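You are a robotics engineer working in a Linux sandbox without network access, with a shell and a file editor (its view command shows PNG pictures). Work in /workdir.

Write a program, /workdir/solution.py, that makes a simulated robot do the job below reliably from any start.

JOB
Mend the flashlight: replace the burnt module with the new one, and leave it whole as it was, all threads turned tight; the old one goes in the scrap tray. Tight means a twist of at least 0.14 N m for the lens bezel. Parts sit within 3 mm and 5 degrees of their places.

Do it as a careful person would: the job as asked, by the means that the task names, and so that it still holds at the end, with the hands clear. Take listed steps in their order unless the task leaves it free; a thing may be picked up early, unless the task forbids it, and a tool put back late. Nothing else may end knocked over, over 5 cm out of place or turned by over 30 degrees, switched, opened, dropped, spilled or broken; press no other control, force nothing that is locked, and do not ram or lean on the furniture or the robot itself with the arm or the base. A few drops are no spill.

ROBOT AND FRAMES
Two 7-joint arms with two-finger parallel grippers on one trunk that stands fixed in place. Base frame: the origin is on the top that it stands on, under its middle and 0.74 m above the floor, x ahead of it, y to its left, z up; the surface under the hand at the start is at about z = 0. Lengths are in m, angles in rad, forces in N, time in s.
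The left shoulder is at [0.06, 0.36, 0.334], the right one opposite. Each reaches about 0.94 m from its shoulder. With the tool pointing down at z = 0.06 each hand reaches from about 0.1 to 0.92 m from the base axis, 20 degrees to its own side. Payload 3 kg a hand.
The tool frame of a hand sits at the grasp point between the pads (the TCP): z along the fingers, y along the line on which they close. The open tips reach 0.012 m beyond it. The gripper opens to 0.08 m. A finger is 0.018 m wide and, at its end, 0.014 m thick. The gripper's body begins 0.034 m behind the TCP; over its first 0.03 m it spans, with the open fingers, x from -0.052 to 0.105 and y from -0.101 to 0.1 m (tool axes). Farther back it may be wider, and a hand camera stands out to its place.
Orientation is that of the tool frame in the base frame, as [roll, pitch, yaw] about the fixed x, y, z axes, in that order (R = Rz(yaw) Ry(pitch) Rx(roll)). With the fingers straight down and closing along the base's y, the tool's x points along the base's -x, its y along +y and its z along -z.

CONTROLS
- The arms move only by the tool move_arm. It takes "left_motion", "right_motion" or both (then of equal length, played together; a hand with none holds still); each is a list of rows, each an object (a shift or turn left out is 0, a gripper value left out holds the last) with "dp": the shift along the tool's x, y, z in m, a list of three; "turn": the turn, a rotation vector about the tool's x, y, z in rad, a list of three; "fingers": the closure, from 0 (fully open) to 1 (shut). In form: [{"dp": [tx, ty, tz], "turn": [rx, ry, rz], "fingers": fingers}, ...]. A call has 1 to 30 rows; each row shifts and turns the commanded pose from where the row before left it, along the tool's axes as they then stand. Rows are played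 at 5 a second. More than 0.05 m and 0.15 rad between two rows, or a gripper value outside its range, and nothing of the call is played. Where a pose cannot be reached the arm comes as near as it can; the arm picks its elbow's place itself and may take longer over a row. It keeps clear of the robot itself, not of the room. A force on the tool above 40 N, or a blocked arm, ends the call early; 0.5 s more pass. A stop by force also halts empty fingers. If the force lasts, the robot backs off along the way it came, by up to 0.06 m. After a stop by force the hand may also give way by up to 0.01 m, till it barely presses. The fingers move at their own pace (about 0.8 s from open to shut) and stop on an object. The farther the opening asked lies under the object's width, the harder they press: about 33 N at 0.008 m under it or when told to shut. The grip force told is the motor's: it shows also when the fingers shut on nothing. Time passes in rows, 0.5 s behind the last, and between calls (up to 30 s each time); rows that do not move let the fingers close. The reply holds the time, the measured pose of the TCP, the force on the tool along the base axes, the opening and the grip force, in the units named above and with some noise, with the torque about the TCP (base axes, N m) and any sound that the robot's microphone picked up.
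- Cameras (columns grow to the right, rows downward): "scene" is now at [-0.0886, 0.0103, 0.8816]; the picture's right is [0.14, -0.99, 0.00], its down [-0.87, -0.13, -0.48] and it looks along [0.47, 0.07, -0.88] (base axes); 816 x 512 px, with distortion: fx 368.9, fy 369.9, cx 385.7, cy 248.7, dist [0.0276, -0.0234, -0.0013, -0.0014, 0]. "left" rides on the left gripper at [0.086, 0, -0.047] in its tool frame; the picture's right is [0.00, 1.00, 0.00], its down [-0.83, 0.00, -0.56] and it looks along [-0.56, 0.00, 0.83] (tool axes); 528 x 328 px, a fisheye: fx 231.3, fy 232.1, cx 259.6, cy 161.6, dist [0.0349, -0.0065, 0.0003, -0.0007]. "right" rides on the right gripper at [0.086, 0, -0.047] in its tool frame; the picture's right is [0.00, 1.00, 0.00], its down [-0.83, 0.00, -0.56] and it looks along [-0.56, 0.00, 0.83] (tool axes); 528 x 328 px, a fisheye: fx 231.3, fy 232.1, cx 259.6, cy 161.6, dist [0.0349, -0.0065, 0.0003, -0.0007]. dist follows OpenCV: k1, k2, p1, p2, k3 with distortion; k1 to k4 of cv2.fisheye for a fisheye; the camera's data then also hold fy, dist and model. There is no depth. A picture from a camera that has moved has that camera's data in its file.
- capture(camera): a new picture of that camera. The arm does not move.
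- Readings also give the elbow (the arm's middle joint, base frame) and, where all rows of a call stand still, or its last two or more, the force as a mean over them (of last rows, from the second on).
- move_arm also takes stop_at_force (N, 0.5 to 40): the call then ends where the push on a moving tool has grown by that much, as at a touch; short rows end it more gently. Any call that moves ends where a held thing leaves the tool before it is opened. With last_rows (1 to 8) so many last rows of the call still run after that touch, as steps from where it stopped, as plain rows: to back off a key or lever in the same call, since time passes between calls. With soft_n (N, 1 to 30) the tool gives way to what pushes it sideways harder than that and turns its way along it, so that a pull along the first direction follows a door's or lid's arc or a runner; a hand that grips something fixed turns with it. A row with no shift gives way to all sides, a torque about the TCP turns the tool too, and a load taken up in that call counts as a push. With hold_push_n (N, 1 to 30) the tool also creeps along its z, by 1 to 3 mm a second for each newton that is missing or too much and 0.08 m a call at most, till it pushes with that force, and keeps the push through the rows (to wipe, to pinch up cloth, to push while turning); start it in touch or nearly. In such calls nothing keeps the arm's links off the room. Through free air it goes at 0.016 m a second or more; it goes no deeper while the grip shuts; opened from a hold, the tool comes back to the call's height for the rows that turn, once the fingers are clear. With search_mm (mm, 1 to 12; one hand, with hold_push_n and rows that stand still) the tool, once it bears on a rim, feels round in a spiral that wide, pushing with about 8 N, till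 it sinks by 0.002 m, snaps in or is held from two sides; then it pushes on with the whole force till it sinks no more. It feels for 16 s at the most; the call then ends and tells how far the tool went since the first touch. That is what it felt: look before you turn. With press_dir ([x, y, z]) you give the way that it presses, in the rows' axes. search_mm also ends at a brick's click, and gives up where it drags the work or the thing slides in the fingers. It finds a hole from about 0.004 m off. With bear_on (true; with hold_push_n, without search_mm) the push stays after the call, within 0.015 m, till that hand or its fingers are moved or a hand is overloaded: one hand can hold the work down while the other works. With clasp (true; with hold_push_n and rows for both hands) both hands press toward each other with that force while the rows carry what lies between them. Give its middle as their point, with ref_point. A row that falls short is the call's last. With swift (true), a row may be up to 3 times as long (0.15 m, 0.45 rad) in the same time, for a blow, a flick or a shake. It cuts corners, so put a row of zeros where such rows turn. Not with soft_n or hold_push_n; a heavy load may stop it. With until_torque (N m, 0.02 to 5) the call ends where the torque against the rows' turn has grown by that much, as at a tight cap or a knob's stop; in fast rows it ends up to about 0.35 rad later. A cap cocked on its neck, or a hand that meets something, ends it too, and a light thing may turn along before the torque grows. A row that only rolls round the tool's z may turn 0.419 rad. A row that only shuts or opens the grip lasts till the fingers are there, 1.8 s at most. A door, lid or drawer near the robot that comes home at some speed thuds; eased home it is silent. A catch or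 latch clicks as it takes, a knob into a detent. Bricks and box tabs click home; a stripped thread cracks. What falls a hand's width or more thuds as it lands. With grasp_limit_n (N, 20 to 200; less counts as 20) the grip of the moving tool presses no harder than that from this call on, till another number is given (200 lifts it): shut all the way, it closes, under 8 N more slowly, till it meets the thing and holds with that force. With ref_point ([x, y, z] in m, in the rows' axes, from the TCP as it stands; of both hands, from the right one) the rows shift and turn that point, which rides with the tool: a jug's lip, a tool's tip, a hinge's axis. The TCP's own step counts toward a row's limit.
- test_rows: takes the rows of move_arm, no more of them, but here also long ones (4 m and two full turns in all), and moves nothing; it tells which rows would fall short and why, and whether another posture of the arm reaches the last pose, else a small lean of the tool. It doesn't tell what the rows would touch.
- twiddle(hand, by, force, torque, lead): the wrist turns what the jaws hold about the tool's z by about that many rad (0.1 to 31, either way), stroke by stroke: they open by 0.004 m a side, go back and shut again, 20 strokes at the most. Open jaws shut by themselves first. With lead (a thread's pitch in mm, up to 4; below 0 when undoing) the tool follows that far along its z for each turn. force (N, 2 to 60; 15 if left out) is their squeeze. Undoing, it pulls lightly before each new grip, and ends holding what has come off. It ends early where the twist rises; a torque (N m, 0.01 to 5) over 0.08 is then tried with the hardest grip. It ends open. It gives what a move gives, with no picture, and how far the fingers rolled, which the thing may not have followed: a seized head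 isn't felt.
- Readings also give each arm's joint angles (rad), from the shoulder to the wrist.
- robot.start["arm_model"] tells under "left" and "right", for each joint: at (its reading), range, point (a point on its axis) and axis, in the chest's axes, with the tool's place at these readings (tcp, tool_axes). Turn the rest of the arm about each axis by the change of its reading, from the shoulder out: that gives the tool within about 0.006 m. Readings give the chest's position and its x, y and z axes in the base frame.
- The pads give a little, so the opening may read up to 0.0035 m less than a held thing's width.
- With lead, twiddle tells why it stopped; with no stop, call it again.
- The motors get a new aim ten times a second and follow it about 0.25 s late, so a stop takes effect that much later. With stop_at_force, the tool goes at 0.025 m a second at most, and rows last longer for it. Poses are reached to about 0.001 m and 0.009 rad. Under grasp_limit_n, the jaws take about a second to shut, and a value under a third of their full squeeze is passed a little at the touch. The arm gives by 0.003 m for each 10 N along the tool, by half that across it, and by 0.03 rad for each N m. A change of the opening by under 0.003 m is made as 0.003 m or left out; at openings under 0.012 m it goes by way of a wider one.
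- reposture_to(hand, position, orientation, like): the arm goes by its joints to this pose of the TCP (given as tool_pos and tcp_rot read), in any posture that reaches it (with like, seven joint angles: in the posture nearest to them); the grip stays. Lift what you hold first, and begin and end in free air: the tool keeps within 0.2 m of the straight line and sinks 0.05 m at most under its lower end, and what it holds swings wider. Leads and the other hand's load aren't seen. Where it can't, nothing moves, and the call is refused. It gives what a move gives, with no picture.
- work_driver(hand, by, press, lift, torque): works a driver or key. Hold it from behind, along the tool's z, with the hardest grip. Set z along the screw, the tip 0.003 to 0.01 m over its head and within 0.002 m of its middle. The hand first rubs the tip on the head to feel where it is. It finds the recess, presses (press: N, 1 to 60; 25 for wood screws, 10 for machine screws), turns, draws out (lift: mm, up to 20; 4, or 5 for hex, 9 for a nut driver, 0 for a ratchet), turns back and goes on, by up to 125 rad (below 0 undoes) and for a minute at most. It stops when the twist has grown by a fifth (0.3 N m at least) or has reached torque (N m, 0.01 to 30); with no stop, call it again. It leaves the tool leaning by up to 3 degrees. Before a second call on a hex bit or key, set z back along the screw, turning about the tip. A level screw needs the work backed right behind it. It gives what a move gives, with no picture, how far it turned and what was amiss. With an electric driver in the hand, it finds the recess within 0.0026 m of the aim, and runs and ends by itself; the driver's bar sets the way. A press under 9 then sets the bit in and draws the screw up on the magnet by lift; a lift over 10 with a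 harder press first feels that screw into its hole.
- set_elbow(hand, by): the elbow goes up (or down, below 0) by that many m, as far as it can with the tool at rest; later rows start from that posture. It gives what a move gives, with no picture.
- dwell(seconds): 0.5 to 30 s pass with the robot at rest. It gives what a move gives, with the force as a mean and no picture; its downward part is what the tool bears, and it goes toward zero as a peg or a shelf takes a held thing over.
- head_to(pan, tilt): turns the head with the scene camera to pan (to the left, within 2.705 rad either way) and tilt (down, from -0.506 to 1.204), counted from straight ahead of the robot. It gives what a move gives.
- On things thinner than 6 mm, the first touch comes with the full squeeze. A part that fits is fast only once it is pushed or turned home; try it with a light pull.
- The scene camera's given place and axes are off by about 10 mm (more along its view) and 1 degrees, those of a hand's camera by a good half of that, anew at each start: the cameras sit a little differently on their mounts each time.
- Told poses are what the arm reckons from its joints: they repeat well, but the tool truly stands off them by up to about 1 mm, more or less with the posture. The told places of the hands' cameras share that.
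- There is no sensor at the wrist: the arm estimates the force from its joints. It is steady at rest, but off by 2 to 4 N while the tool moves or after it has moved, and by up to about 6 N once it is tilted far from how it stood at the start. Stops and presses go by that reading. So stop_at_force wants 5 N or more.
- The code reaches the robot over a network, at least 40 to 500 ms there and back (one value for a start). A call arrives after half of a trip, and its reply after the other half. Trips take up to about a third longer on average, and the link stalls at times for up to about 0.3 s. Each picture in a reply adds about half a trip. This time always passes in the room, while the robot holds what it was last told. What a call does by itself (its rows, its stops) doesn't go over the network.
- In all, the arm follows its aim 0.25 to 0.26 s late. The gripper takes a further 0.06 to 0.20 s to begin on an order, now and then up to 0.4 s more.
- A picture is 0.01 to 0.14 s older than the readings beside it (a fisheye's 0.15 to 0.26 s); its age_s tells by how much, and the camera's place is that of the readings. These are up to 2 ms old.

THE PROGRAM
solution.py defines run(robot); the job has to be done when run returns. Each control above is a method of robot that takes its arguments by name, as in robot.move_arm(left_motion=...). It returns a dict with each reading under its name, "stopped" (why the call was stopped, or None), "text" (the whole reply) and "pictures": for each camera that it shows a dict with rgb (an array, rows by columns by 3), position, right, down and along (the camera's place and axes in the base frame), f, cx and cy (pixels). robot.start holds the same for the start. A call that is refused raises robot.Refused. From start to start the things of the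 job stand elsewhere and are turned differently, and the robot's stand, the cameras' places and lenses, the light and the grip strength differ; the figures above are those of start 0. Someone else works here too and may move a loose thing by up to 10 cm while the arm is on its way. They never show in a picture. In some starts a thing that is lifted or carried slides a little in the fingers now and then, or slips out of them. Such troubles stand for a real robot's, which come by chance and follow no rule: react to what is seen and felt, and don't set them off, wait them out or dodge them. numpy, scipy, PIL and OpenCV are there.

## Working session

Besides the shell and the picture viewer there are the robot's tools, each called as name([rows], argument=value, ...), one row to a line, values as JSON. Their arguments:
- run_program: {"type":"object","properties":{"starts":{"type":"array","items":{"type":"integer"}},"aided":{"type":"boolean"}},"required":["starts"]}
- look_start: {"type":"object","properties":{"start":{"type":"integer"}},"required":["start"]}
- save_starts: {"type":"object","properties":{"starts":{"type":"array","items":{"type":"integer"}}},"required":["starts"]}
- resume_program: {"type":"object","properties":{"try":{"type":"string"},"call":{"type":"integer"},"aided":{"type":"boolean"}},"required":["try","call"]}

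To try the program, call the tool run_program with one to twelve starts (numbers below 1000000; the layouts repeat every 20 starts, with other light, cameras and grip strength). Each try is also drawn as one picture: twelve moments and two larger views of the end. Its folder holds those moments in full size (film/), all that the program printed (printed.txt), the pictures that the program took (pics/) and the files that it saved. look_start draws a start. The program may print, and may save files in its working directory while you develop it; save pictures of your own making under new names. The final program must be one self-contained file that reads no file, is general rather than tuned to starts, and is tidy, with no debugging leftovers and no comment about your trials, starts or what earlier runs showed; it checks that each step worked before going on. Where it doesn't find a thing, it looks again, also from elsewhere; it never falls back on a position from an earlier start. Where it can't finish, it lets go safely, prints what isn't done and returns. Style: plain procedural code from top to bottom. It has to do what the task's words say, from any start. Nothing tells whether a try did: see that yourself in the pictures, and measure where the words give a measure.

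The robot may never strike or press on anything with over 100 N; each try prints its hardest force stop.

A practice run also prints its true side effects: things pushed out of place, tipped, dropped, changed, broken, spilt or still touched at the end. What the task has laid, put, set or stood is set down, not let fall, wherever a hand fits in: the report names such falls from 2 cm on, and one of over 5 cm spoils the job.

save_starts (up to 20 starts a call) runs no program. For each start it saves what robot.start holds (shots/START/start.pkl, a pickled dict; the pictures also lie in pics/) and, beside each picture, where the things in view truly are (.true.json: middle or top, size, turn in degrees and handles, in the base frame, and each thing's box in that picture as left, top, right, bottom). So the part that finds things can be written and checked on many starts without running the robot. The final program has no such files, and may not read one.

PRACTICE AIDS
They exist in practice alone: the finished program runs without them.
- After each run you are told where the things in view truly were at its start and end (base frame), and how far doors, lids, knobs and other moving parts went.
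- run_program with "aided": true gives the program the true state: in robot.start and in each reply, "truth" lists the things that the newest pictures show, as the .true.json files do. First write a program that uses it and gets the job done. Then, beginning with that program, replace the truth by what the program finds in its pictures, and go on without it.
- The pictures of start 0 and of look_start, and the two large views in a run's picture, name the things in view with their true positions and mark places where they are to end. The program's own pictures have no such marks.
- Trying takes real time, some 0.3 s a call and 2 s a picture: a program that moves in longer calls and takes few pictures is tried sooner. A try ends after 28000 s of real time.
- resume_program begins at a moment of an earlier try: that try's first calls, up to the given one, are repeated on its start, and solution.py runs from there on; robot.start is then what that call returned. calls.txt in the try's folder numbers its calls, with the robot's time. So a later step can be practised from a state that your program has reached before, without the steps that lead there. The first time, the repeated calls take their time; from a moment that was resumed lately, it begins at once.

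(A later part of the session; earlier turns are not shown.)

```bash
cd /workdir && cat src/3_vision.py src/4_room.py src/5_look.py
```

```text
# ---------------------------------------------------------------- outlines of the things

LIGHT, BLUE, WARM, RED = np.array([[1, 1, 1], [0, 0, 3], [3, 0, -3], [3, -3, 0]]) / 3


def edge(points, normals, near, far, tint):
    """An edge seen from above, at the height near where it faces the camera and far where it faces away.
    A height of None leaves that side out. The tint is the colour that grows across it toward the inside."""
    heights = [math.nan if z is None else z for z in (near, far)]
    return np.column_stack([points, normals, np.tile([*heights, *tint], (len(points), 1))])


def circle(count):
    angles = np.linspace(0, 2 * math.pi, count, endpoint=False)
    return np.column_stack([np.cos(angles), np.sin(angles)])


def ring(radius, near, far, tint, count=40):
    return edge(radius * circle(count), circle(count), near, far, tint)


def rectangle(half, near, far, tint):
    normals = np.repeat([[1, 0], [0, 1], [-1, 0], [0, -1]], 14, axis=0)
    along = np.tile(np.linspace(-0.85, 0.85, 14), 4)[:, None] * normals[:, ::-1]
    return edge((normals + along) * half, normals, near, far, tint)


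HOLDER = rectangle([0.0423, 0.0552], 0.006, 0.0106, 5 * WARM)
HEAD = np.vstack([ring(0.0222, None, 0.1565, 5 * LIGHT), ring(0.0265, 0.117, None, -3 * WARM)])
LAMP = np.vstack([ring(0.0222, 0.1565, 0.1565, 3 * LIGHT, 56), HOLDER])
TRAY = rectangle(TRAY_HALF, MAT_Z, TRAY_RIM_Z, 2 * RED)
CARTON = rectangle(CARTON_HALF[:2], 0.0, 2 * CARTON_HALF[2], 4 * WARM)
LEAFLET = edge(np.column_stack([np.zeros(40), np.linspace(-0.15, 0.15, 40)]), np.tile([-1, 0], (40, 1)), MAT_Z, MAT_Z, 2 * LIGHT)
LIP = ring(0.0244, None, 0.0212, -10 * LIGHT)

# The parts' outlines lie round their middles. Each comes with the match that it needs where the part is expected,
# and the one that it needs anywhere else.
OUTLINES = {
    "bezel": (np.vstack([ring(0.0272, -0.0222, None, -10 * LIGHT, 60), LIP]), 0.45, 0.78),
    "reflector": (np.vstack([ring(0.022, 0.014, 0.014, 4 * LIGHT), ring(0.0045, 0.001, 0.001, -3 * LIGHT, 12)]), 0.45, 0.72),
    "burnt module": (ring(0.0107, -0.0102, 0.010, -3 * RED), 0.5, 0.75),
    "new module": (np.vstack([ring(0.0092, 0.0113, 0.0113, 3 * BLUE), ring(0.0035, 0.012, 0.012, 5 * WARM, 16),
                              ring(0.0108, -0.0103, None, 4 * WARM, 16)]), 0.45, 0.55),
}


# ---------------------------------------------------------------- finding outlines in pictures

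def make_view(picture, mount=np.zeros(6)):
    """A picture with its camera's pose, put right by the mount's shift and turn."""
    axes = np.column_stack([picture["right"], picture["down"], picture["along"]])
    rgb = picture.setdefault("smooth", cv2.GaussianBlur(picture["rgb"].astype(np.float32), (0, 0), 0.8))
    return SimpleNamespace(picture=picture, rgb=rgb, eye=picture["position"] + axes @ mount[:3],
                           axes=axes @ Rotation.from_rotvec(mount[3:]).as_matrix())


def project(view, points):
    picture, k = view.picture, view.picture["dist"]
    x, y, z = np.moveaxis((points - view.eye) @ view.axes, -1, 0)
    radius = np.hypot(x, y) + 1e-9
    angle = np.arctan2(radius, z)
    if picture["model"] == "fisheye":
        scale = angle * np.polyval([*k[::-1], 1], angle ** 2) / radius
    else:
        scale = np.polyval([k[4], k[1], k[0], 1], (radius / z) ** 2) / z
    scale = np.where(angle < 1.08, scale, np.nan)
    return np.stack([picture["cx"] + picture["f"] * scale * x, picture["cy"] + picture["fy"] * scale * y], -1)


def colours(view, pixels):
    """The colours at these pixels, NaN outside the picture."""
    rows, columns = np.nan_to_num(pixels[..., 1], nan=-9), np.nan_to_num(pixels[..., 0], nan=-9)
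    return np.stack([map_coordinates(view.rgb[..., k], [rows, columns], order=1, cval=np.nan) for k in range(3)], -1)


def lay_out(view, outline, places):
    """The outline's points and outward normals in the room, for each place (x, y, z, yaw)."""
    places = np.asarray(places, float)[..., None, :]
    turn = np.exp(1j * places[..., 3])
    flat = (outline[:, 0] + 1j * outline[:, 1]) * turn + places[..., 0] + 1j * places[..., 1]
    normal = (outline[:, 2] + 1j * outline[:, 3]) * turn
    facing = (np.conj(normal) * (view.eye[0] + 1j * view.eye[1] - flat)).real > 0
    z = places[..., 2] + np.where(facing, outline[:, 4], outline[:, 5])
    return np.stack([flat.real, flat.imag, z], -1), np.stack([normal.real, normal.imag, 0 * normal.real], -1)


def contrast(inner, outer, outline):
    return ((inner - outer) * outline[:, 6:]).sum(-1) / ((inner + outer).mean(-1) + 20)


def match(view, outline, places, width=0.002):
    """How well the outline shows at each place: 1 if all of it stands out, about 0 if none of it does."""
    points, normals = lay_out(view, outline, places)
    inner, outer = (colours(view, project(view, points + side * width * normals)) for side in (-1, 1))
    return np.nan_to_num(np.clip(contrast(inner, outer, outline), -1, 1)).sum(-1) / np.isfinite(points[..., 2]).sum(-1)


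def search(view, outline, middle, span, step=0.003, yaws=(0.0,), allowed=None):
    """The best place for the outline within span of the middle (x, y, z)."""
    shifts = np.arange(-span, span + step / 2, step)
    places = np.stack(np.meshgrid(middle[0] + shifts, middle[1] + shifts, [middle[2]], yaws), -1).reshape(-1, 4)
    if allowed:
        places = places[allowed(places)]
    chunks = np.array_split(places, len(places) // 4000 + 1)
    return places[np.argmax(np.concatenate([match(view, outline[::2], chunk, 0.8 * step) for chunk in chunks]))]


def trace(view, outline, place, reach):
    """Finds the edge within reach (pixels) of each point of the outline; gives the pixels and the ways across."""
    points, normals = lay_out(view, outline, place)
    pixels = project(view, points)
    along = unit(project(view, points + 0.001 * np.cross(UP, normals)) - pixels)
    across = along[:, ::-1] * [1, -1]
    across *= np.sign((across * (project(view, points + 0.001 * normals) - pixels)).sum(-1))[:, None]
    steps = np.arange(-reach - 1, reach + 1.1, 0.25)
    profile = colours(view, pixels + steps[:, None, None] * across)
    fall = np.nan_to_num(((profile[:-8] - profile[8:]) * outline[:, 6:]).sum(-1))
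    best, each = fall.argmax(0), np.arange(len(outline))
    clear = (contrast(profile[best, each], profile[best + 8, each], outline) > 0.3) & (best > 0) & (best < len(fall) - 1)
    return np.where(clear[:, None], pixels + steps[best + 4, None] * across, np.nan), across


def misfit(view, outline, place, traced):
    pixels, across = traced
    return np.nan_to_num(((project(view, lay_out(view, outline, place)[0]) - pixels) * across).sum(-1))


def fit(view, outline, place, free=(0, 1)):
    """Moves the free entries of the place until the outline lies on its edges."""
    place, ways = np.array(place, float), np.eye(4)[list(free)] * [0.001, 0.001, 0.001, 0.02]
    for reach in (5, 3, 2):
        traced = trace(view, outline, place, reach)
        place += least_squares(lambda by: np.append(misfit(view, outline, place + by @ ways, traced), 0.1 * by),
                               np.zeros(len(ways)), loss="cauchy", f_scale=0.3 * reach).x @ ways
    return place


def locate(view, outline, middle, span, allowed=None):
    """The middle of the round thing that matches best within span, and that match."""
    place = search(view, outline, middle, span, 0.004, allowed=allowed)
    place = fit(view, outline, search(view, outline, place, 0.004, 0.002))
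    return place[:3], match(view, outline, place)


def solve_mount(pictures, lamp, yaw):
    """The camera's shift and turn on its mount and the flashlight's place that best explain these pictures of it."""
    spread = np.array([0.004, 0.004, 0.010, 0.01, 0.01, 0.01])

    def place(unknown):
        return np.array([*(lamp + 0.01 * unknown[6:8]), 0.0, yaw + 0.1 * unknown[8]])

    def views(unknown):
        return [make_view(picture, spread * unknown[:6]) for picture in pictures]

    def misfits(unknown):
        return np.concatenate([0.3 * unknown] + [misfit(view, outline, place(unknown), edges) for view, pair in zip(views(unknown), traced)
                                                for outline, edges in zip((HEAD, HOLDER), pair)])

    unknown, traced = np.zeros(9), []
    for view in views(unknown):
        head = fit(view, HEAD, search(view, HEAD, at_height(lamp, 0.0), 0.03, 0.002), (0, 1, 2))
        holder = fit(view, HOLDER, search(view, HOLDER, at_height(lamp, 0.0), 0.03, yaws=[yaw]), (0, 1, 2, 3))
        traced.append([trace(view, HEAD, head, 3), trace(view, HOLDER, holder, 3)])
    for scale in (3.0, 1.0, 0.5):
        unknown = least_squares(misfits, unknown, loss="cauchy", f_scale=scale).x
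        traced = [[trace(view, outline, place(unknown), 3) for outline in (HEAD, HOLDER)] for view in views(unknown)]
    return spread * unknown[:6], place(unknown), np.median([match(view, HEAD, place(unknown), 0.001) for view in views(unknown)])


# ---------------------------------------------------------------- finding room for a hand

def box_points(low, high, spacing=0.012):
    lines = [np.linspace(a, b, max(2, math.ceil((b - a) / spacing) + 1)) for a, b in zip(low, high)]
    points = np.stack(np.meshgrid(*lines), -1).reshape(-1, 3)
    return points[np.any(np.isclose(points, low) | np.isclose(points, high), axis=1)]


HAND_BODY = np.vstack([
    box_points([-0.022, -0.102, -0.105], [0.022, 0.102, -0.034], 0.018),    # palm
    box_points([-0.053, -0.017, -0.082], [-0.028, 0.017, -0.043]),          # box on the palm's back
    box_points([0.072, -0.018, -0.080], [0.110, 0.018, -0.042]),            # camera
    box_points([0.020, -0.006, -0.095], [0.075, 0.006, -0.065], 0.02),      # its stalk
    box_points([-0.035, -0.090, -0.140], [0.035, -0.040, -0.105], 0.025),   # grip on the flange
    [[*point, z] for point in 0.046 * circle(20) for z in np.linspace(-0.095, -0.23, 6)]])  # flange and wrist
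YAWS = np.radians(np.arange(0, 360, 10))
LEANS = (0.0, -0.15, 0.15, -0.3, 0.3, -0.44, 0.45)


def finger_points(gap):
    finger = np.vstack([box_points([-0.009, gap / 2, -0.006], [0.009, gap / 2 + 0.014, 0.012], 0.009),
                        box_points([-0.011, gap / 2 + 0.015, -0.034], [0.011, gap / 2 + 0.03, -0.02])])
    return np.vstack([finger, finger * [1, -1, 1]])


def on_lamp(job, name):
    return job.parts[name][2] > 0.1


def upright(job, name):
    return job.tops[name][2] > 0.5


def in_tray(job, points):
    return np.all(np.abs((points[..., :2] - job.tray[:2]) @ spin(job.tray[3])[:2, :2]) < TRAY_HALF, axis=-1)


def standing(job, name, point):
    """The middle of a part that stands on the mat or in the tray at this point."""
    return at_height(point, (TRAY_FLOOR_Z if in_tray(job, point) else MAT_Z) + PARTS[name].height / 2)


def obstacles(job, without):
    """What stands on the table, as boxes (middle, axes, half sizes, radius by which the sides are rounded out)."""
    others = [name for name in job.parts if name != without]
    top = max([NECK_Z] + [job.parts[name][2] + PARTS[name].height / 2 for name in others])
    turned = spin(job.holder_yaw)
    boxes = [(at_height(job.lamp, 0.006), turned, [0.043, 0.056, 0.006], 0.0),
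             (at_height(job.lamp, 0.030), turned, [0.028, 0.034, 0.031], 0.0),
             (at_height(job.lamp, 0.070), turned, [0.018, 0.023, 0.040], 0.0),
             (at_height(job.lamp, (0.104 + top) / 2), turned, [0.0, 0.0, (top - 0.104) / 2], 0.028)]
    boxes += [(job.parts[name], turned, [0.0, 0.0, PARTS[name].height / 2], PARTS[name].radius)
              for name in others if not on_lamp(job, name)]
    tray, turned = at_height(job.tray, TRAY_RIM_Z / 2), spin(job.tray[3])
    for k in (0, 1):
        half = np.append(TRAY_HALF, TRAY_RIM_Z / 2)
        half[k] = 0.002
        boxes += [(tray + sign * turned[:, k] * (TRAY_HALF[k] - 0.002), turned, half, 0.0) for sign in (-1, 1)]
    if job.leaflet is not None:
        axes = spin(job.leaflet[3]) @ Rotation.from_euler("y", LEAFLET_LEAN).as_matrix()
        half = np.array([0.25, LEAFLET_WIDTH / 2, LEAFLET_LENGTH / 2])
        boxes.append((job.leaflet[:3] + axes @ (half * [1, 0, 1]), axes, half, 0.0))
    return boxes + [(at_height(carton, CARTON_HALF[2]), spin(carton[3]), CARTON_HALF, 0.0) for carton in job.cartons]


def distances(points, boxes):
    nearest = np.full(points.shape[:-1], np.inf)
    for middle, axes, half, radius in boxes:
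        beyond = np.abs((points - middle) @ axes) - half
        flat = np.linalg.norm(np.maximum(beyond[..., :2], 0), axis=-1) + np.minimum(beyond[..., :2].max(-1), 0) - radius
        gap = np.hypot(np.maximum(flat, 0), np.maximum(beyond[..., 2], 0)) + np.minimum(np.maximum(flat, beyond[..., 2]), 0)
        nearest = np.minimum(nearest, gap)
    return nearest


def room(boxes, hand, tcp, yaw, lean, gap):
    """The least distance between the hand and the things on its way down to this pose."""
    axes = tool_axes(yaw, lean)
    back = -axes[:, 2] * max(0.0, 0.09 - tcp[2]) / math.cos(lean)
    way = np.array([tcp, tcp + back / 3, tcp + back * 2 / 3, tcp + back, tcp + back + 0.04 * UP])
    body = way[:, None] + HAND_BODY @ axes.T
    fingers = way[:, None] + finger_points(gap) @ axes.T
    wrist = way - 0.207 * axes[:, 2] + 0.088 * unit(at_height(SHOULDER[hand] - tcp[:2], 0.0))
    return min(distances(body, boxes).min(), body[..., 2].min() - MAT_Z, distances(wrist, boxes).min() - 0.07,
               3 * distances(fingers, boxes).min())


def strain(hand, tcp, yaw, lean):
    """How awkward a pose is for the arm, counted like missing room."""
    reach, span = apart(tcp, SHOULDER[hand]), apart(tcp - 0.207 * tool_axes(yaw, lean)[:, 2], SHOULDER[hand])
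    twist = abs(wrap(yaw - middle_yaw(hand, tcp)))
    return (0.05 * max(0.0, 0.44 - span) + 0.5 * max(0.0, 0.345 - span) + 0.3 * max(0.0, span - 0.70)
            + 1.5 * max(0.0, 0.71 * reach + 0.046 - span) + 0.001 * twist + 0.1 * max(0.0, twist - WRIST_SWING) + 0.02 * abs(lean))


def pose(hand, tcp, yaw, lean, bonus=0.0, **more):
    return SimpleNamespace(hand=hand, tcp=tcp, yaw=yaw, lean=lean, merit=bonus - strain(hand, tcp, yaw, lean), **more)


def roomiest(job, name, poses):
    """The pose round this part that has most room and is easy to reach."""
    boxes, best = obstacles(job, name), None
    for one in sorted(poses, key=lambda one: -one.merit):
        if best and one.merit + 0.03 < best.merit:
            break
        one.merit += min(0.03, room(boxes, one.hand, one.tcp, one.yaw, one.lean, PARTS[name].gap))
        best = one if not best or one.merit > best.merit else best
    return best


def above(pose, distance):
    """A point on the way to a pose: along the fingers near the table, straight up over the flashlight."""
    return pose.tcp + distance * (-tool_axes(pose.yaw, pose.lean)[:, 2] if pose.tcp[2] < 0.1 else UP)


def goal_point(job, name, goal):
    """Where the part's middle is to be: in its seat, in the tray, or on the barest stretch of mat near by."""
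    if goal == "flashlight":
        return at_height(job.lamp, PARTS[name].seat)
    if goal == "tray":
        return standing(job, name, job.tray)
    merit = np.minimum(distances(job.mat + 0.02 * UP, obstacles(job, name)), 0.10) + np.minimum(job.bare, 0.08)
    merit -= 0.1 * apart(job.mat, job.lamp) + in_tray(job, job.mat)
    merit -= sum(0.05 * np.maximum(0.0, 0.36 - apart(job.mat, SHOULDER[hand])) for hand in HANDS)
    return standing(job, name, job.mat[np.argmax(merit)])


def plan_release(job, grasp, middle):
    """The pose that sets the part down round this middle; a part that is held aslant bears on its rim, higher up."""
    part = PARTS[grasp.name]
    upright = min(1.0, abs((tool_axes(0.0, grasp.last_lean) @ grasp.top)[2]))
    middle = middle + UP * (part.height / 2 * (upright - 1) + part.radius * math.sqrt(1 - upright ** 2))
    return roomiest(job, grasp.name, [pose(grasp.hand, middle - tool_axes(yaw, grasp.last_lean) @ grasp.inside, yaw, grasp.last_lean)
                                      for yaw in YAWS])


def grasp_of(job, name, hand, tcp, yaw, lean, last_lean, bonus=0.0):
    """A pose for taking a part, with the part's middle and top in the tool's axes and the lean to set it down with."""
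    axes = tool_axes(yaw, lean)
    top = axes.T @ job.tops[name]
    return pose(hand, tcp, yaw, lean, bonus, name=name, last_lean=last_lean, inside=axes.T @ (job.parts[name] - tcp), top=top,
                width=PARTS[name].height if abs(top[1]) > 0.7 else 2 * PARTS[name].radius)


def plan_grasp(job, name, goal):
    """The grasp on an upright part, by either hand, that leaves most room both for taking it and for putting it down."""
    plans = []
    for hand in HANDS:
        grasps = []
        for lean in [0.0] if on_lamp(job, name) else LEANS:
            tcp = job.parts[name] + UP * (PARTS[name].grip + 0.012 * (math.cos(lean) - 1) + 0.009 * abs(math.sin(lean)))
            grasps += [grasp_of(job, name, hand, tcp, yaw, lean, lean) for yaw in YAWS]
        grasp = roomiest(job, name, grasps)
        merits = grasp.merit, plan_release(job, grasp, goal_point(job, name, goal)).merit
        at_work = abs(tool_pose(job, hand)[0][1]) < 0.45
        plans.append((min(merits) + 0.2 * sum(merits) + 0.003 * at_work, grasp))
    return max(plans, key=lambda plan: plan[0])[1]


def plan_righting(job, name):
    """The grasp on a fallen part with which leaning the hand over turns it a quarter of the way up.
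    Where there is no room for that, it is one that just takes the part out into the open."""
    top = job.tops[name]
    lying = abs(top[2]) < 0.5
    grasps = []
    for hand in HANDS:
        for yaw in math.atan2(top[1], top[0]) + math.pi / 2 * np.arange(4) if lying else YAWS:
            for lean in (*LEANS, 0.65, 0.8):
                axes = tool_axes(yaw, lean)
                rise, last_lean = max(((tool_axes(yaw, last) @ axes.T @ top)[2], last) for last in (-0.5, 0.8))
                tips = rise > (0.88 if lying else -0.35)
                grasps.append(grasp_of(job, name, hand, job.parts[name] - 0.008 * axes[:, 2], yaw, lean,
                                       last_lean if tips else 0.0, 0.045 * tips))
    return roomiest(job, name, grasps)


# ---------------------------------------------------------------- looking for the things

# Poses from which a hand's camera overlooks the mat: x and y from the flashlight, height, yaw and lean.
OVERVIEWS = [(0.085, 0.09, OVERVIEW_Z, 0.0, 0.35), (0.085, -0.09, OVERVIEW_Z, 0.0, 0.35),
             (0.02, -0.16, TRAVEL_Z, 0.0, 0.3), (0.0, 0.0, TRAVEL_Z, 0.0, 0.3), (0.02, 0.16, TRAVEL_Z, 0.0, 0.3),
             (0.07, 0.10, TRAVEL_Z, 0.0, 0.0), (0.07, -0.10, TRAVEL_Z, 0.0, 0.0)]


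def look(job, camera):
    reply = job.robot.capture(camera=camera)
    record(job, camera, reply)  # DEV
    return make_view(reply["pictures"][camera], job.mounts.get(camera, np.zeros(6)))


def overlook(job, hand, overview):
    x, y, z, yaw, lean = overview
    travel(job, hand, at_height(job.lamp + [x, y], z), yaw, lean)
    return look(job, hand)


def clear_of_fingers(view, points):
    return project(view, points)[..., 1] < 0.66 * len(view.rgb)


def find_lamp(job):
    """Finds the flashlight in its holder roughly, with the head's camera."""
    for pan in (None, 0.0, 0.4, -0.4):
        if pan is not None:
            job.reading = job.robot.head_to(pan=pan, tilt=1.0)
        view = look(job, "scene")
        place = search(view, LAMP, [0.4, 0.0, 0.0], 0.35, 0.005, [0.0] if pan is None else np.arange(-1.5, 1.6, 0.3))
        dev("LAMP", place, match(view, LAMP, place, 0.004))  # DEV
        if match(view, LAMP, place, 0.004) > 0.6:
            job.lamp, job.holder_yaw = place[:2], place[3]
            return
    raise Unfinished("the flashlight was not found")


def calibrate(job, hand):
    """Views the flashlight from all sides to learn its place and how this hand's camera sits; returns the overviews."""
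    for turn in (0.0, 0.2, -0.2):
        overviews = [overlook(job, hand, overview) for overview in OVERVIEWS[:2][::int(SIDE[hand])]]
        places = [search(view, LAMP, at_height(job.lamp, 0.0), 0.05, 0.003, job.holder_yaw + np.arange(-0.2, 0.21, 0.1)) for view in overviews]
        place = max(zip(overviews, places), key=lambda pair: match(pair[0], LAMP, pair[1], 0.003))[1]
        dev("ROUGH", places, [match(v, LAMP, p, 0.003) for v, p in zip(overviews, places)])  # DEV
        pictures = [view.picture for view in overviews]
        for wrist in (2.0, 0.0, -2.0):
            travel(job, hand, at_height(place, TRAVEL_Z - 0.015), middle_yaw(hand, place) + SIDE[hand] * (wrist + turn))
            pictures.append(look(job, hand).picture)
        mount, place, quality = solve_mount(pictures, place[:2], place[3])
        dev("MOUNT", hand, mount, place, quality)  # DEV
        if quality > 0.75:
            job.mounts[hand], job.lamp_for[hand] = mount, place[:2]
            job.lamp, job.holder_yaw = place[:2], place[3]
            return [make_view(view.picture, mount) for view in overviews]
    raise Unfinished("the flashlight could not be made out closely")


def best_of(views, outline, middle, span, step, yaws, allowed=None, free=(0, 1, 3)):
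    """The best place for a large outline in any of the views, and its match."""
    places = [fit(view, outline, search(view, outline, middle, span, step, yaws, allowed), free) for view in views]
    matches = [match(view, outline, place, step / 2) for view, place in zip(views, places)]
    return places[np.argmax(matches)], max(matches)


def see_tray(job, views, middle, span):
    place, score = best_of(views, TRAY, at_height(middle, 0.0), span, 0.008, np.arange(0, math.pi, 0.13))
    dev("TRAY", place, score)  # DEV
    if score > 0.45:
        job.tray = place
    return score > 0.45


def see_surroundings(job, views):
    """Notes the leaflet that leans behind the flashlight, cartons beside the mat, and where the mat is bare."""
    place, score = best_of(views, LEAFLET, at_height(job.lamp + [0.19, 0.0], 0.0), 0.12, 0.006, np.arange(-0.5, 0.51, 0.04),
                           lambda places: abs(places[:, 1] - job.lamp[1]) < 0.004, (0, 3))
    dev("LEAFLET", place, score)  # DEV
    job.leaflet = place if score > 0.5 else None
    for side in SIDE.values():
        place, score = best_of(views, CARTON, at_height(job.lamp + [0.12, 0.5 * side], 0.0), 0.24, 0.016, np.arange(0, math.pi, 0.2),
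                               lambda places: abs(places[:, 1] - job.lamp[1]) > 0.35)
        dev("CARTON", place - np.append(job.lamp, [0, 0]), score)  # DEV
        job.cartons += [place] if score > 0.3 else []
    shifts = np.arange(-0.30, 0.301, 0.01)
    grid = np.stack(np.meshgrid(job.lamp[0] + shifts, job.lamp[1] + shifts, MAT_Z), -1)[:, :, 0]
    bare = np.zeros(grid.shape[:2], bool)
    for view in views:
        seen = colours(view, project(view, grid))
        ratio = (seen + 5) / (np.nanmedian(seen[apart(grid, job.lamp) < 0.13], axis=0) + 5)
        bare |= (ratio.min(-1) > 0.55) & (ratio.max(-1) < 1.6) & (np.ptp(ratio, axis=-1) < 0.2 * ratio.max(-1)) & clear_of_fingers(view, grid)
    job.mat, job.bare = grid.reshape(-1, 3), 0.01 * distance_transform_edt(np.pad(bare, 1))[1:-1, 1:-1].ravel()
    np.save("bare.npy", bare)  # DEV


def see_part(job, view, name, expected=None):
    """Looks for a loose part where it is expected, then all over the mat; notes its place and tells if it was seen."""
    outline, likely, sure = OUTLINES[name]
    boxes = obstacles(job, name)

    def allowed(places):
        return (distances(places[:, :3], boxes) > PARTS[name].radius - 0.008) & clear_of_fingers(view, places[:, :3])

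    middle, score = locate(view, outline, expected, 0.008) if expected is not None else (None, 0.0)
    dev("SEE", name, "expected", expected, "near", middle, score)  # DEV
    if score < sure:
        other, better = locate(view, outline, at_height(job.lamp, MAT_Z + PARTS[name].height / 2), 0.30, allowed)
        dev("SEE", name, "wide", other, better)  # DEV
        if better >= sure:
            middle, score = other, better
    if score >= likely:
        job.parts[name] = standing(job, name, middle)
    return score >= likely


def views_round(job, name, point):
    """Close views of a place on the mat from three sides."""
    hand = min(HANDS, key=lambda hand: abs(apart(point, SHOULDER[hand]) - 0.52))
    boxes, views = obstacles(job, name), []
    set_gap(job, hand, 0.08)
    for wrist in (-2.0, 0.0, 2.0):
        yaw = middle_yaw(hand, point) + wrist
        z = next((z for z in (0.10, 0.15) if room(boxes, hand, at_height(point, z), yaw, 0.0, 0.08) > 0.015), TRAVEL_Z)
        travel(job, hand, at_height(point, z), yaw)
        views.append(look(job, hand))
    return views


def look_round(job, hand, name):
    dev("LOOK ROUND", name)  # DEV
    return any(see_part(job, overlook(job, hand, overview), name) for overview in OVERVIEWS)


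def look_at_lamp(job, hand):
    travel(job, hand, at_height(job.lamp_for[hand], TRAVEL_Z - 0.015), middle_yaw(hand, job.lamp))
    return look(job, hand)


def bezel_height(job, hand):
    view = look_at_lamp(job, hand)
    places = np.array([[*job.lamp_for[hand], z, 0.0] for z in np.arange(0.135, 0.156, 0.0005)])
    return fit(view, LIP, places[np.argmax(match(view, LIP, places, 0.001))], (2,))[2]


def survey(job):
    for hand in HANDS:
        rest(job, hand)
    find_lamp(job)
    hands = sorted(HANDS, key=lambda hand: apart(job.lamp, SHOULDER[hand]))
    views = [view for hand in hands for view in calibrate(job, hand)]
    job.turner = hands[-1]
    job.parts = {name: at_height(job.lamp, PARTS[name].seat) for name in ("bezel", "reflector", "burnt module")}
    see_surroundings(job, views)
    if not (see_tray(job, views, job.lamp, 0.28)
            or any(see_tray(job, [overlook(job, job.turner, overview)], job.lamp, 0.28) for overview in OVERVIEWS[2:])):
        raise Unfinished("the scrap tray was not found")
    if not (any(see_part(job, view, "new module") for view in views[::-1]) or look_round(job, job.turner, "new module")):
        raise Unfinished("the new module was not found")
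```

```bash
cd /workdir && cat src/6_job.py src/x_topple.py; cat dev/summ.py dev/lib2.py dev/kin.py
```

```text
# ---------------------------------------------------------------- carrying parts

FEELING_ROUND = np.vstack([[0.0, 0.0], 0.0016 * circle(6), 0.0032 * circle(10), [[0.005, 0.0], [-0.005, 0.0]]])


def take(job, grasp):
    """Goes over a part, looks whether it is still there and grips it; tells if it holds it."""
    name, hand, angles = grasp.name, grasp.hand, (grasp.yaw, grasp.lean)
    set_gap(job, hand, PARTS[name].gap)
    if not travel(job, hand, above(grasp, HOVER), *angles):
        dev("AWAY", name, tool_pose(job, hand)[0], above(grasp, HOVER))  # DEV
        return False
    expected = job.parts[name]
    if on_lamp(job, name):
        grasp.tcp = at_height(job.lamp_for[hand], grasp.tcp[2])
    elif upright(job, name) and not see_part(job, look(job, hand), name, expected):
        look_round(job, hand, name)
        return False
    elif apart(job.parts[name], expected) > 0.004:
        dev("MOVED", name, expected, job.parts[name])  # DEV
        return False
    grasp.tcp = grasp.tcp + job.parts[name] - expected
    move(job, hand, above(grasp, 0.04), *angles, step=0.015)
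    if not move(job, hand, grasp.tcp, *angles, step=0.005, stop_at_force=10):
        settle(job, hand, grasp.tcp, *angles)
        set_gap(job, hand, 0.0)
        if holds(job, hand, grasp.width):
            job.held = grasp
            return True
    dev("MISSED", name, tool_pose(job, hand)[0], job.reading[hand + "_gripper_width"])  # DEV
    set_gap(job, hand, PARTS[name].gap)
    if on_lamp(job, name) or not upright(job, name):
        look_round(job, hand, name)
    return False


def lower(job, release, shifts, slack):
    """Lowers the held part until it bears, and feels its way in by these shifts if it bears too high."""
    hand, angles, width = release.hand, (release.yaw, release.lean), job.held.width
    clear = 0.03
    for shift in shifts:
        tcp = release.tcp + spin(release.yaw)[:, :2] @ shift
        move(job, hand, tcp + clear * UP, *angles, step=0.005)
        settle(job, hand, tcp + clear * UP, *angles)
        if not holds(job, hand, width):
            return False
        move(job, hand, tcp - slack * UP, *angles, step=0.003, stop_at_force=7)
        left = tool_pose(job, hand)[0][2] - tcp[2]
        dev("DOWN", job.held.name, shift, left)  # DEV
        if left < slack or not holds(job, hand, width):
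            return holds(job, hand, width)
        clear = left + 0.002
        move(job, hand, tcp + clear * UP, *angles, step=0.005)
    return False


def put(job, goal):
    """Carries the held part to its goal and sets it down there, or on the mat if it won't go in; tells where it went."""
    grasp = job.held
    name, hand = grasp.name, grasp.hand
    job.lamp = job.lamp_for[hand]
    for _ in range(6):
        target = goal_point(job, name, goal)
        release = plan_release(job, grasp, target)
        angles = (release.yaw, release.lean)
        dev("PUT", name, goal, release.tcp, angles, release.merit)  # DEV
        if goal == "tray" and travel(job, hand, above(release, 0.12), *angles):
            if not see_tray(job, [look(job, hand)], target, 0.15):
                any(see_tray(job, [overlook(job, hand, overview)], job.lamp, 0.28) for overview in OVERVIEWS[:2])
            if apart(job.tray, target) > 0.01:
                continue
        arrived = holds(job, hand, grasp.width) and travel(job, hand, release.tcp + 0.045 * UP, *angles)
        down = arrived and (lower(job, release, FEELING_ROUND, PARTS[name].slack) if goal == "flashlight"
                            else lower(job, release, FEELING_ROUND[:1], 0.008))
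        if down or not holds(job, hand, grasp.width):
            position, axes = tool_pose(job, hand)
            over_lamp = apart(position, job.lamp) < 0.02
            job.parts[name] = at_height(job.lamp, PARTS[name].seat) if over_lamp else standing(job, name, position + axes @ grasp.inside)
            job.tops[name], job.held = UP, None
            job.released_top = axes @ grasp.top  # DEV
            if not down: dev("LOST", name, position)  # DEV
            set_gap(job, hand, PARTS[name].gap if down else 0.08)
            if down:
                move(job, hand, above(release, HOVER), *angles, step=0.02)
            return goal if down else None
        if goal == "mat":
            job.bare[apart(job.mat, target) < 0.07] = -1.0
        elif arrived and goal == "flashlight":
            goal = "mat"
    raise Unfinished(f"the {name} could not be set down")


def is_placed(job, hand, name, goal):
    """Looks whether a part that has just been let go stands where it should."""
    if goal != "flashlight":
        seen = see_part(job, look(job, hand), name, job.parts[name]) or look_round(job, hand, name)
        return seen and in_tray(job, job.parts[name]) == (goal == "tray")
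    outline, likely, _ = OUTLINES[name]
    middle, score = locate(look_at_lamp(job, hand), outline, job.parts[name], 0.008)
    dev("SEATED", name, middle - job.parts[name], score)  # DEV
    return score > 0.3 and apart(middle, job.parts[name]) < 0.004


def bring(job, name, goal):
    job.step = (name, goal)  # DEV
    for _ in range(10):
        fallen = not upright(job, name)
        grasp = plan_righting(job, name) if fallen else plan_grasp(job, name, goal)
        dev("BRING", name, goal, grasp.hand, grasp.tcp, grasp.yaw, grasp.lean, grasp.merit)  # DEV
        if take(job, grasp) and put(job, "mat" if fallen else goal) == goal and is_placed(job, grasp.hand, name, goal):
            return
    raise Unfinished(f"the {name} could not be brought to the {goal}")


# ---------------------------------------------------------------- turning the bezel

def come_round_bezel(job, wrist, z):
    hand = job.turner
    yaw = middle_yaw(hand, job.lamp) + wrist
    set_gap(job, hand, 0.08)
    if (not travel(job, hand, at_height(job.lamp_for[hand], z + 0.04), yaw)
            or move(job, hand, at_height(job.lamp_for[hand], z), yaw, step=0.005, stop_at_force=10)):
        raise Unfinished("the hand could not get round the bezel")


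def regrip(job, wrist, z, **options):
    hand = job.turner
    set_gap(job, hand, 0.072)
    roll(job, hand, wrist_angle(job, hand) - wrist, z, 0.4)
    settle(job, hand, at_height(job.lamp_for[hand], z), middle_yaw(hand, job.lamp) + wrist)
    set_gap(job, hand, 0.0, **options)
    if not holds(job, hand, 2 * PARTS["bezel"].radius):
        raise Unfinished("the bezel could not be gripped")


def unscrew(job):
    """Turns the bezel off its thread, following the thread's rise, until it is seen to stand higher."""
    hand, part = job.turner, PARTS["bezel"]
    job.whole_height = bezel_height(job, hand)
    z = BEZEL_TIGHT_Z + part.grip
    for strokes in (math.ceil(THREAD_ANGLE / STROKE) + 1, 3, 3):
        come_round_bezel(job, -STROKE / 2, z)
        for _ in range(strokes):
            regrip(job, -STROKE / 2, z)
            z = min(z + THREAD_PITCH * STROKE / (2 * math.pi), part.seat + part.grip)
            roll(job, hand, -STROKE, z, 0.3)
        set_gap(job, hand, 0.08)
        risen = bezel_height(job, hand) - job.whole_height
        dev("RISEN", job.whole_height, risen)  # DEV
        if risen > 0.003:
            return
    raise Unfinished("the bezel did not come loose")


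def tighten(job):
    """Leans on the thread's stop in small steps; tells if the twist rose clearly and fell again on letting go.
    Both margins are wider than the error of the arm's torque reading."""
    hand = job.turner
    set_gap(job, hand, 0.072)
    free = job.reading[hand + "_moment"][2]
    set_gap(job, hand, 0.0, grasp_limit_n=200)
    z = tool_pose(job, hand)[0][2]
    for _ in range(16):
        roll(job, hand, 0.012, z, 0.012)
        twist = job.reading[hand + "_moment"][2]
        if twist - free > 0.6:
            break
    set_gap(job, hand, 0.072)
    dev("TIGHTEN", twist - free, twist - job.reading[hand + "_moment"][2])  # DEV
    return twist - free > 0.6 and twist - job.reading[hand + "_moment"][2] > 0.35


def screw_on(job):
    """Runs the bezel down with a light grip, which slips before the thread can suffer, then turns it tight."""
    hand, part = job.turner, PARTS["bezel"]
    z = part.seat + part.grip
    come_round_bezel(job, STROKE / 2, z)
    turned = 0.0
    for _ in range(12):
        regrip(job, STROKE / 2, z, grasp_limit_n=20)
        lead = THREAD_PITCH * min(STROKE, max(0.0, THREAD_ANGLE - turned)) / (2 * math.pi)
        stopped = roll(job, hand, STROKE, z - lead - 0.0005, 0.25 if turned + STROKE < THREAD_ANGLE - 1 else 0.1, until_torque=0.45)
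        turned += STROKE / 2 - wrist_angle(job, hand)
        z = part.seat + part.grip - THREAD_PITCH * min(turned, THREAD_ANGLE) / (2 * math.pi)
        dev("TURNED", turned, stopped)  # DEV
        if turned > THREAD_ANGLE - 2.0 and (stopped or turned > THREAD_ANGLE) and tighten(job):
            break
    else:
        raise Unfinished("the bezel did not turn tight")
    set_gap(job, hand, 0.08)
    proud = bezel_height(job, hand) - job.whole_height
    dev("PROUD", proud)  # DEV
    if proud > 0.0025:
        raise Unfinished("the bezel is tight but stands higher than it did")


# ---------------------------------------------------------------- the job

def let_go(job):
    """Sets down what is held, opens both hands and takes them away."""
    if job.held:
        try:
            put(job, "mat")
        except (Unfinished, job.robot.Refused) as trouble:
            print("While letting go:", trouble)
    for hand in HANDS:
        set_gap(job, hand, 0.08)
        rest(job, hand)


def run(robot):
    job = SimpleNamespace(robot=robot, reading=robot.start, mounts={}, lamp=None, lamp_for={}, parts={}, tops=dict.fromkeys(PARTS, UP), cartons=[], held=None)
    steps = [("find the things", survey),
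             ("unscrew the bezel", unscrew),
             ("lay the bezel aside", bring, "bezel", "mat"),
             ("lay the reflector aside", bring, "reflector", "mat"),
             ("put the burnt module in the scrap tray", bring, "burnt module", "tray"),
             ("seat the new module", bring, "new module", "flashlight"),
             ("seat the reflector", bring, "reflector", "flashlight"),
             ("set the bezel on", bring, "bezel", "flashlight"),
             ("screw the bezel tight", screw_on)]
    for done, (_, step, *arguments) in enumerate(steps):
        try:
            step(job, *arguments)
        except (Unfinished, robot.Refused) as trouble:
            print(f"Stopped because {trouble}. Not done: " + ", ".join(words for words, *_ in steps[done:]) + ".")
            break
    else:
        print("The flashlight is mended and the burnt module is in the scrap tray.")
    let_go(job)


_look = look
def look(job, camera):
    reply = job.robot.capture(camera=camera)
    record(job, camera, reply)
    job.truth = reply["truth"]
    return make_view(reply["pictures"][camera], job.mounts.get(camera, np.zeros(6)))
def true_of(job, name):
    return next((t for t in job.truth if t["name"] == {"bezel": "lens bezel"}.get(name, name)), None)
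def see_part(job, view, name, expected=None):
    t = true_of(job, name)
    if t: job.parts[name] = np.array(t["centre"])
    return bool(t)
def run(robot):
    job = SimpleNamespace(robot=robot, reading=robot.start, mounts={}, lamp=None, lamp_for={}, parts={}, tops=dict.fromkeys(PARTS, UP), cartons=[], held=None)
    survey(job); unscrew(job)
    for name in ("bezel", "reflector", "burnt module"):
        try:
            bring(job, name, "mat")
        except Unfinished as e:
            print(e); return
    rng = np.random.default_rng()
    for name in PARTS:
        top = UP
        for k in range(4):
            job.step = (name, "turn")
            job.tops[name] = -top if k < 2 else top
            grasp = plan_righting(job, name)
            dev("RIGHT", name, k, grasp.hand, grasp.tcp, grasp.yaw, grasp.lean, grasp.last_lean, grasp.merit)
            if not take(job, grasp):
                break
            job.bare = job.bare + rng.normal(0, 0.004, job.bare.shape)
            if not put(job, "mat"):
                break
            t = job.released_top * (-1 if k < 2 else 1)
            top = np.sign(t[2]) * UP if abs(t[2]) > 0.7 else unit(t * [1, 1, 0])
            job.tops[name] = top
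            job.step = (name, "data")
            see_part(job, look(job, grasp.hand), name)
            dev("TURNED_TO", name, t, true_of(job, name))
            for ov in OVERVIEWS[:2]:
                see_part(job, overlook(job, grasp.hand, ov), name)
            if k < 3 or name == "burnt module":
                views_round(job, name, job.parts[name] + rng.normal(0, 0.003, 3))
    let_go(job)
import sys,glob,re,numpy as np
runs=sorted(sum([glob.glob('/workdir/runs/'+a+'*') for a in sys.argv[1:]],[]))
S={}
def add(k,v): S.setdefault(k,[]).append(v)
num=lambda s:[float(x) for x in re.findall(r'-?\d+\.?\d*(?:e[-+]?\d+)?',s.replace('float64',''))]
for r in runs:
    ev=[]; L=open(r+'/log.txt').read().split('\n')
    for l in L:
        k=l.split(' ')[0]
        if k=='LAMP': add('lamp',num(l)[-1])
        if k=='MOUNT': add('mount q',num(l)[-1])
        if k=='LEAFLET': add('leaflet',num(l)[-1])
        if k=='CARTON': n=num(l); add('carton true' if abs(n[0]-0.265)<0.03 and abs(n[1]+0.405)<0.03 else 'carton false',n[-1])
        if k=='TRAY': add('tray',num(l)[-1])
        if k=='SEE':
            name=l.split(' ')[1]; n=num(l)
            if 'None near' not in l: add('see %s %s'%(name,'wide' if ' wide ' in l else 'near'),n[-1])
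        if k=='SEATED': n=num(l); add('seated %s score'%l.split(' ')[1],n[-1]); add('seated %s mm'%l.split(' ')[1],1e3*np.hypot(n[0],n[1]))
        if k=='DOWN':
            n=num(l); add('down mm '+l.split(' ')[1],n[-1]*1e3)
            if n[0] or n[1] or n[-1]>0.0025: ev.append(l)
        if k=='RISEN': add('risen',num(l)[-1]*1e3)
        if k=='PROUD': add('proud',num(l)[-1]*1e3)
        if k=='TIGHTEN': n=num(l); add('tight rise',n[0]); add('tight drop',n[1]); ev.append('T%.2f/%.2f'%tuple(n))
        if k=='TURNED' and 'stopped' in l: add('turned',num(l)[0]); ev.append('stop%.2f'%num(l)[0])
        if k in('BRING','PUT'): add('merit '+k,num(l)[-1]*1e3)
        if k in('MOVED','LOST','MISSED','LOOK','AWAY','STUCK'): ev.append(re.sub(r'\s+',' ',l)[:75])
        if 'NOTE' in l: ev.append('NOTE'+l.split('NOTE')[1][:60])
    ev=[e for i,e in enumerate(ev) if e not in ev[:i]]
    print(r.split('/')[-1],'|',' ; '.join(ev)[:420])
for k in sorted(S): print('%-26s n=%3d'%(k,len(S[k])),np.percentile(S[k],[0,10,50,90,100]).round(2))
import sys, glob
sys.path.insert(0,'/workdir/dev')
from data import load, pic, truth
def dev(*a): pass
for _f in sorted(glob.glob('/workdir/src/[1-6]_*.py')): exec(compile(open(_f).read(),_f,'exec'))
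def getpic(m):
    p=pic(m)
    for k in ('position','right','down','along'): p[k]=np.array(p[k],float)
    return p
def getview(m): return make_view(getpic(m), m['mount'] if m['mount'] is not None else np.zeros(6))
def draw(view, items, box=None, scale=3, gamma=0.6):
    im=(255*(view.picture['rgb'][...,::-1]/255.)**gamma).astype(np.uint8)
    x0,y0,x1,y1=box or (0,0,im.shape[1],im.shape[0])
    im=cv2.resize(im[y0:y1,x0:x1],None,fx=scale,fy=scale,interpolation=cv2.INTER_CUBIC)
    for px,col in items:
        for u,v in px:
            if np.isfinite(u): cv2.circle(im,(int(round(((u-x0+0.5)*scale-0.5)*16)),int(round(((v-y0+0.5)*scale-0.5)*16))),16,col,-1,cv2.LINE_AA,4)
    return im
def crop(v,c,half=45,scale=2.2,items=()):
    u=np.clip(np.nan_to_num(project(v,np.array(c[:3]))).astype(int),[half,half],[528-half,328-half]); return draw(v,items,(u[0]-half,u[1]-half,u[0]+half,u[1]+half),scale)
def sheet(ims,cols,out='/workdir/my/s1.png'):
    ims=list(ims)+[0*ims[0]]*(-len(ims)%cols)
    cv2.imwrite(out,np.vstack([np.hstack(ims[k:k+cols]) for k in range(0,len(ims),cols)]))
from lib2 import *
import pickle
st=pickle.load(open('/workdir/shots/3/start.pkl','rb'))
AM={h:{k:np.array(v,float) for k,v in m.items()} for h,m in st['arm_model'].items() if h in HANDS}
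def fk(hand,q):
    m=AM[hand]; p=m['tcp'].copy(); R=m['tool_axes'].T
    Ts=Rotation.from_rotvec(m['axis']*(q-m['at'])[:,None]).as_matrix()
    for k in range(6,-1,-1):
        p=Ts[k]@(p-m['point'][k])+m['point'][k]; R=Ts[k]@R
    return p+[0,0,0.334],R
def ik(hand,tcp,R,q0):
    m=AM[hand]
    def res(q):
        p,A=fk(hand,q); return np.concatenate([100*(p-tcp),10*Rotation.from_matrix(A.T@R).as_rotvec(),0.03*(q-q0)])
    s=least_squares(res,np.clip(q0,m['range'][:,0]+0.03,m['range'][:,1]-0.03),bounds=(m['range'][:,0]+0.02,m['range'][:,1]-0.02),max_nfev=40)
    return s.x,np.linalg.norm(s.fun[:6])
if __name__=='__main__':
    for tcp in ([0.25,0.2,0.02],[0.3,0.1,0.02],[0.42,0.1,0.02],[0.35,-0.18,0.02],[0.48,-0.22,0.02]):
        tcp=np.array(tcp); print(tcp,'span',apart(tcp,SHOULDER['left']).round(2)); mid=middle_yaw('left',tcp)
        for lean in (-0.5,0.5,0.8):
            line=''
            for w in np.arange(-2.4,2.5,0.6):
                q=np.array([0.5,0.3,0.2,2.4,0,0.5,-0.785+w])
                for l in (0,lean/2,lean): q,e=ik('left',tcp,tool_axes(mid+w,l),q)
                line+=' %s(%4.1f %4.1f %4.1f|%2.0f)'%('ok' if e<0.1 else 'XX',q[4],q[5],q[6],1e3*strain('left',tcp,mid+w,lean))
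            print(lean,line)
```

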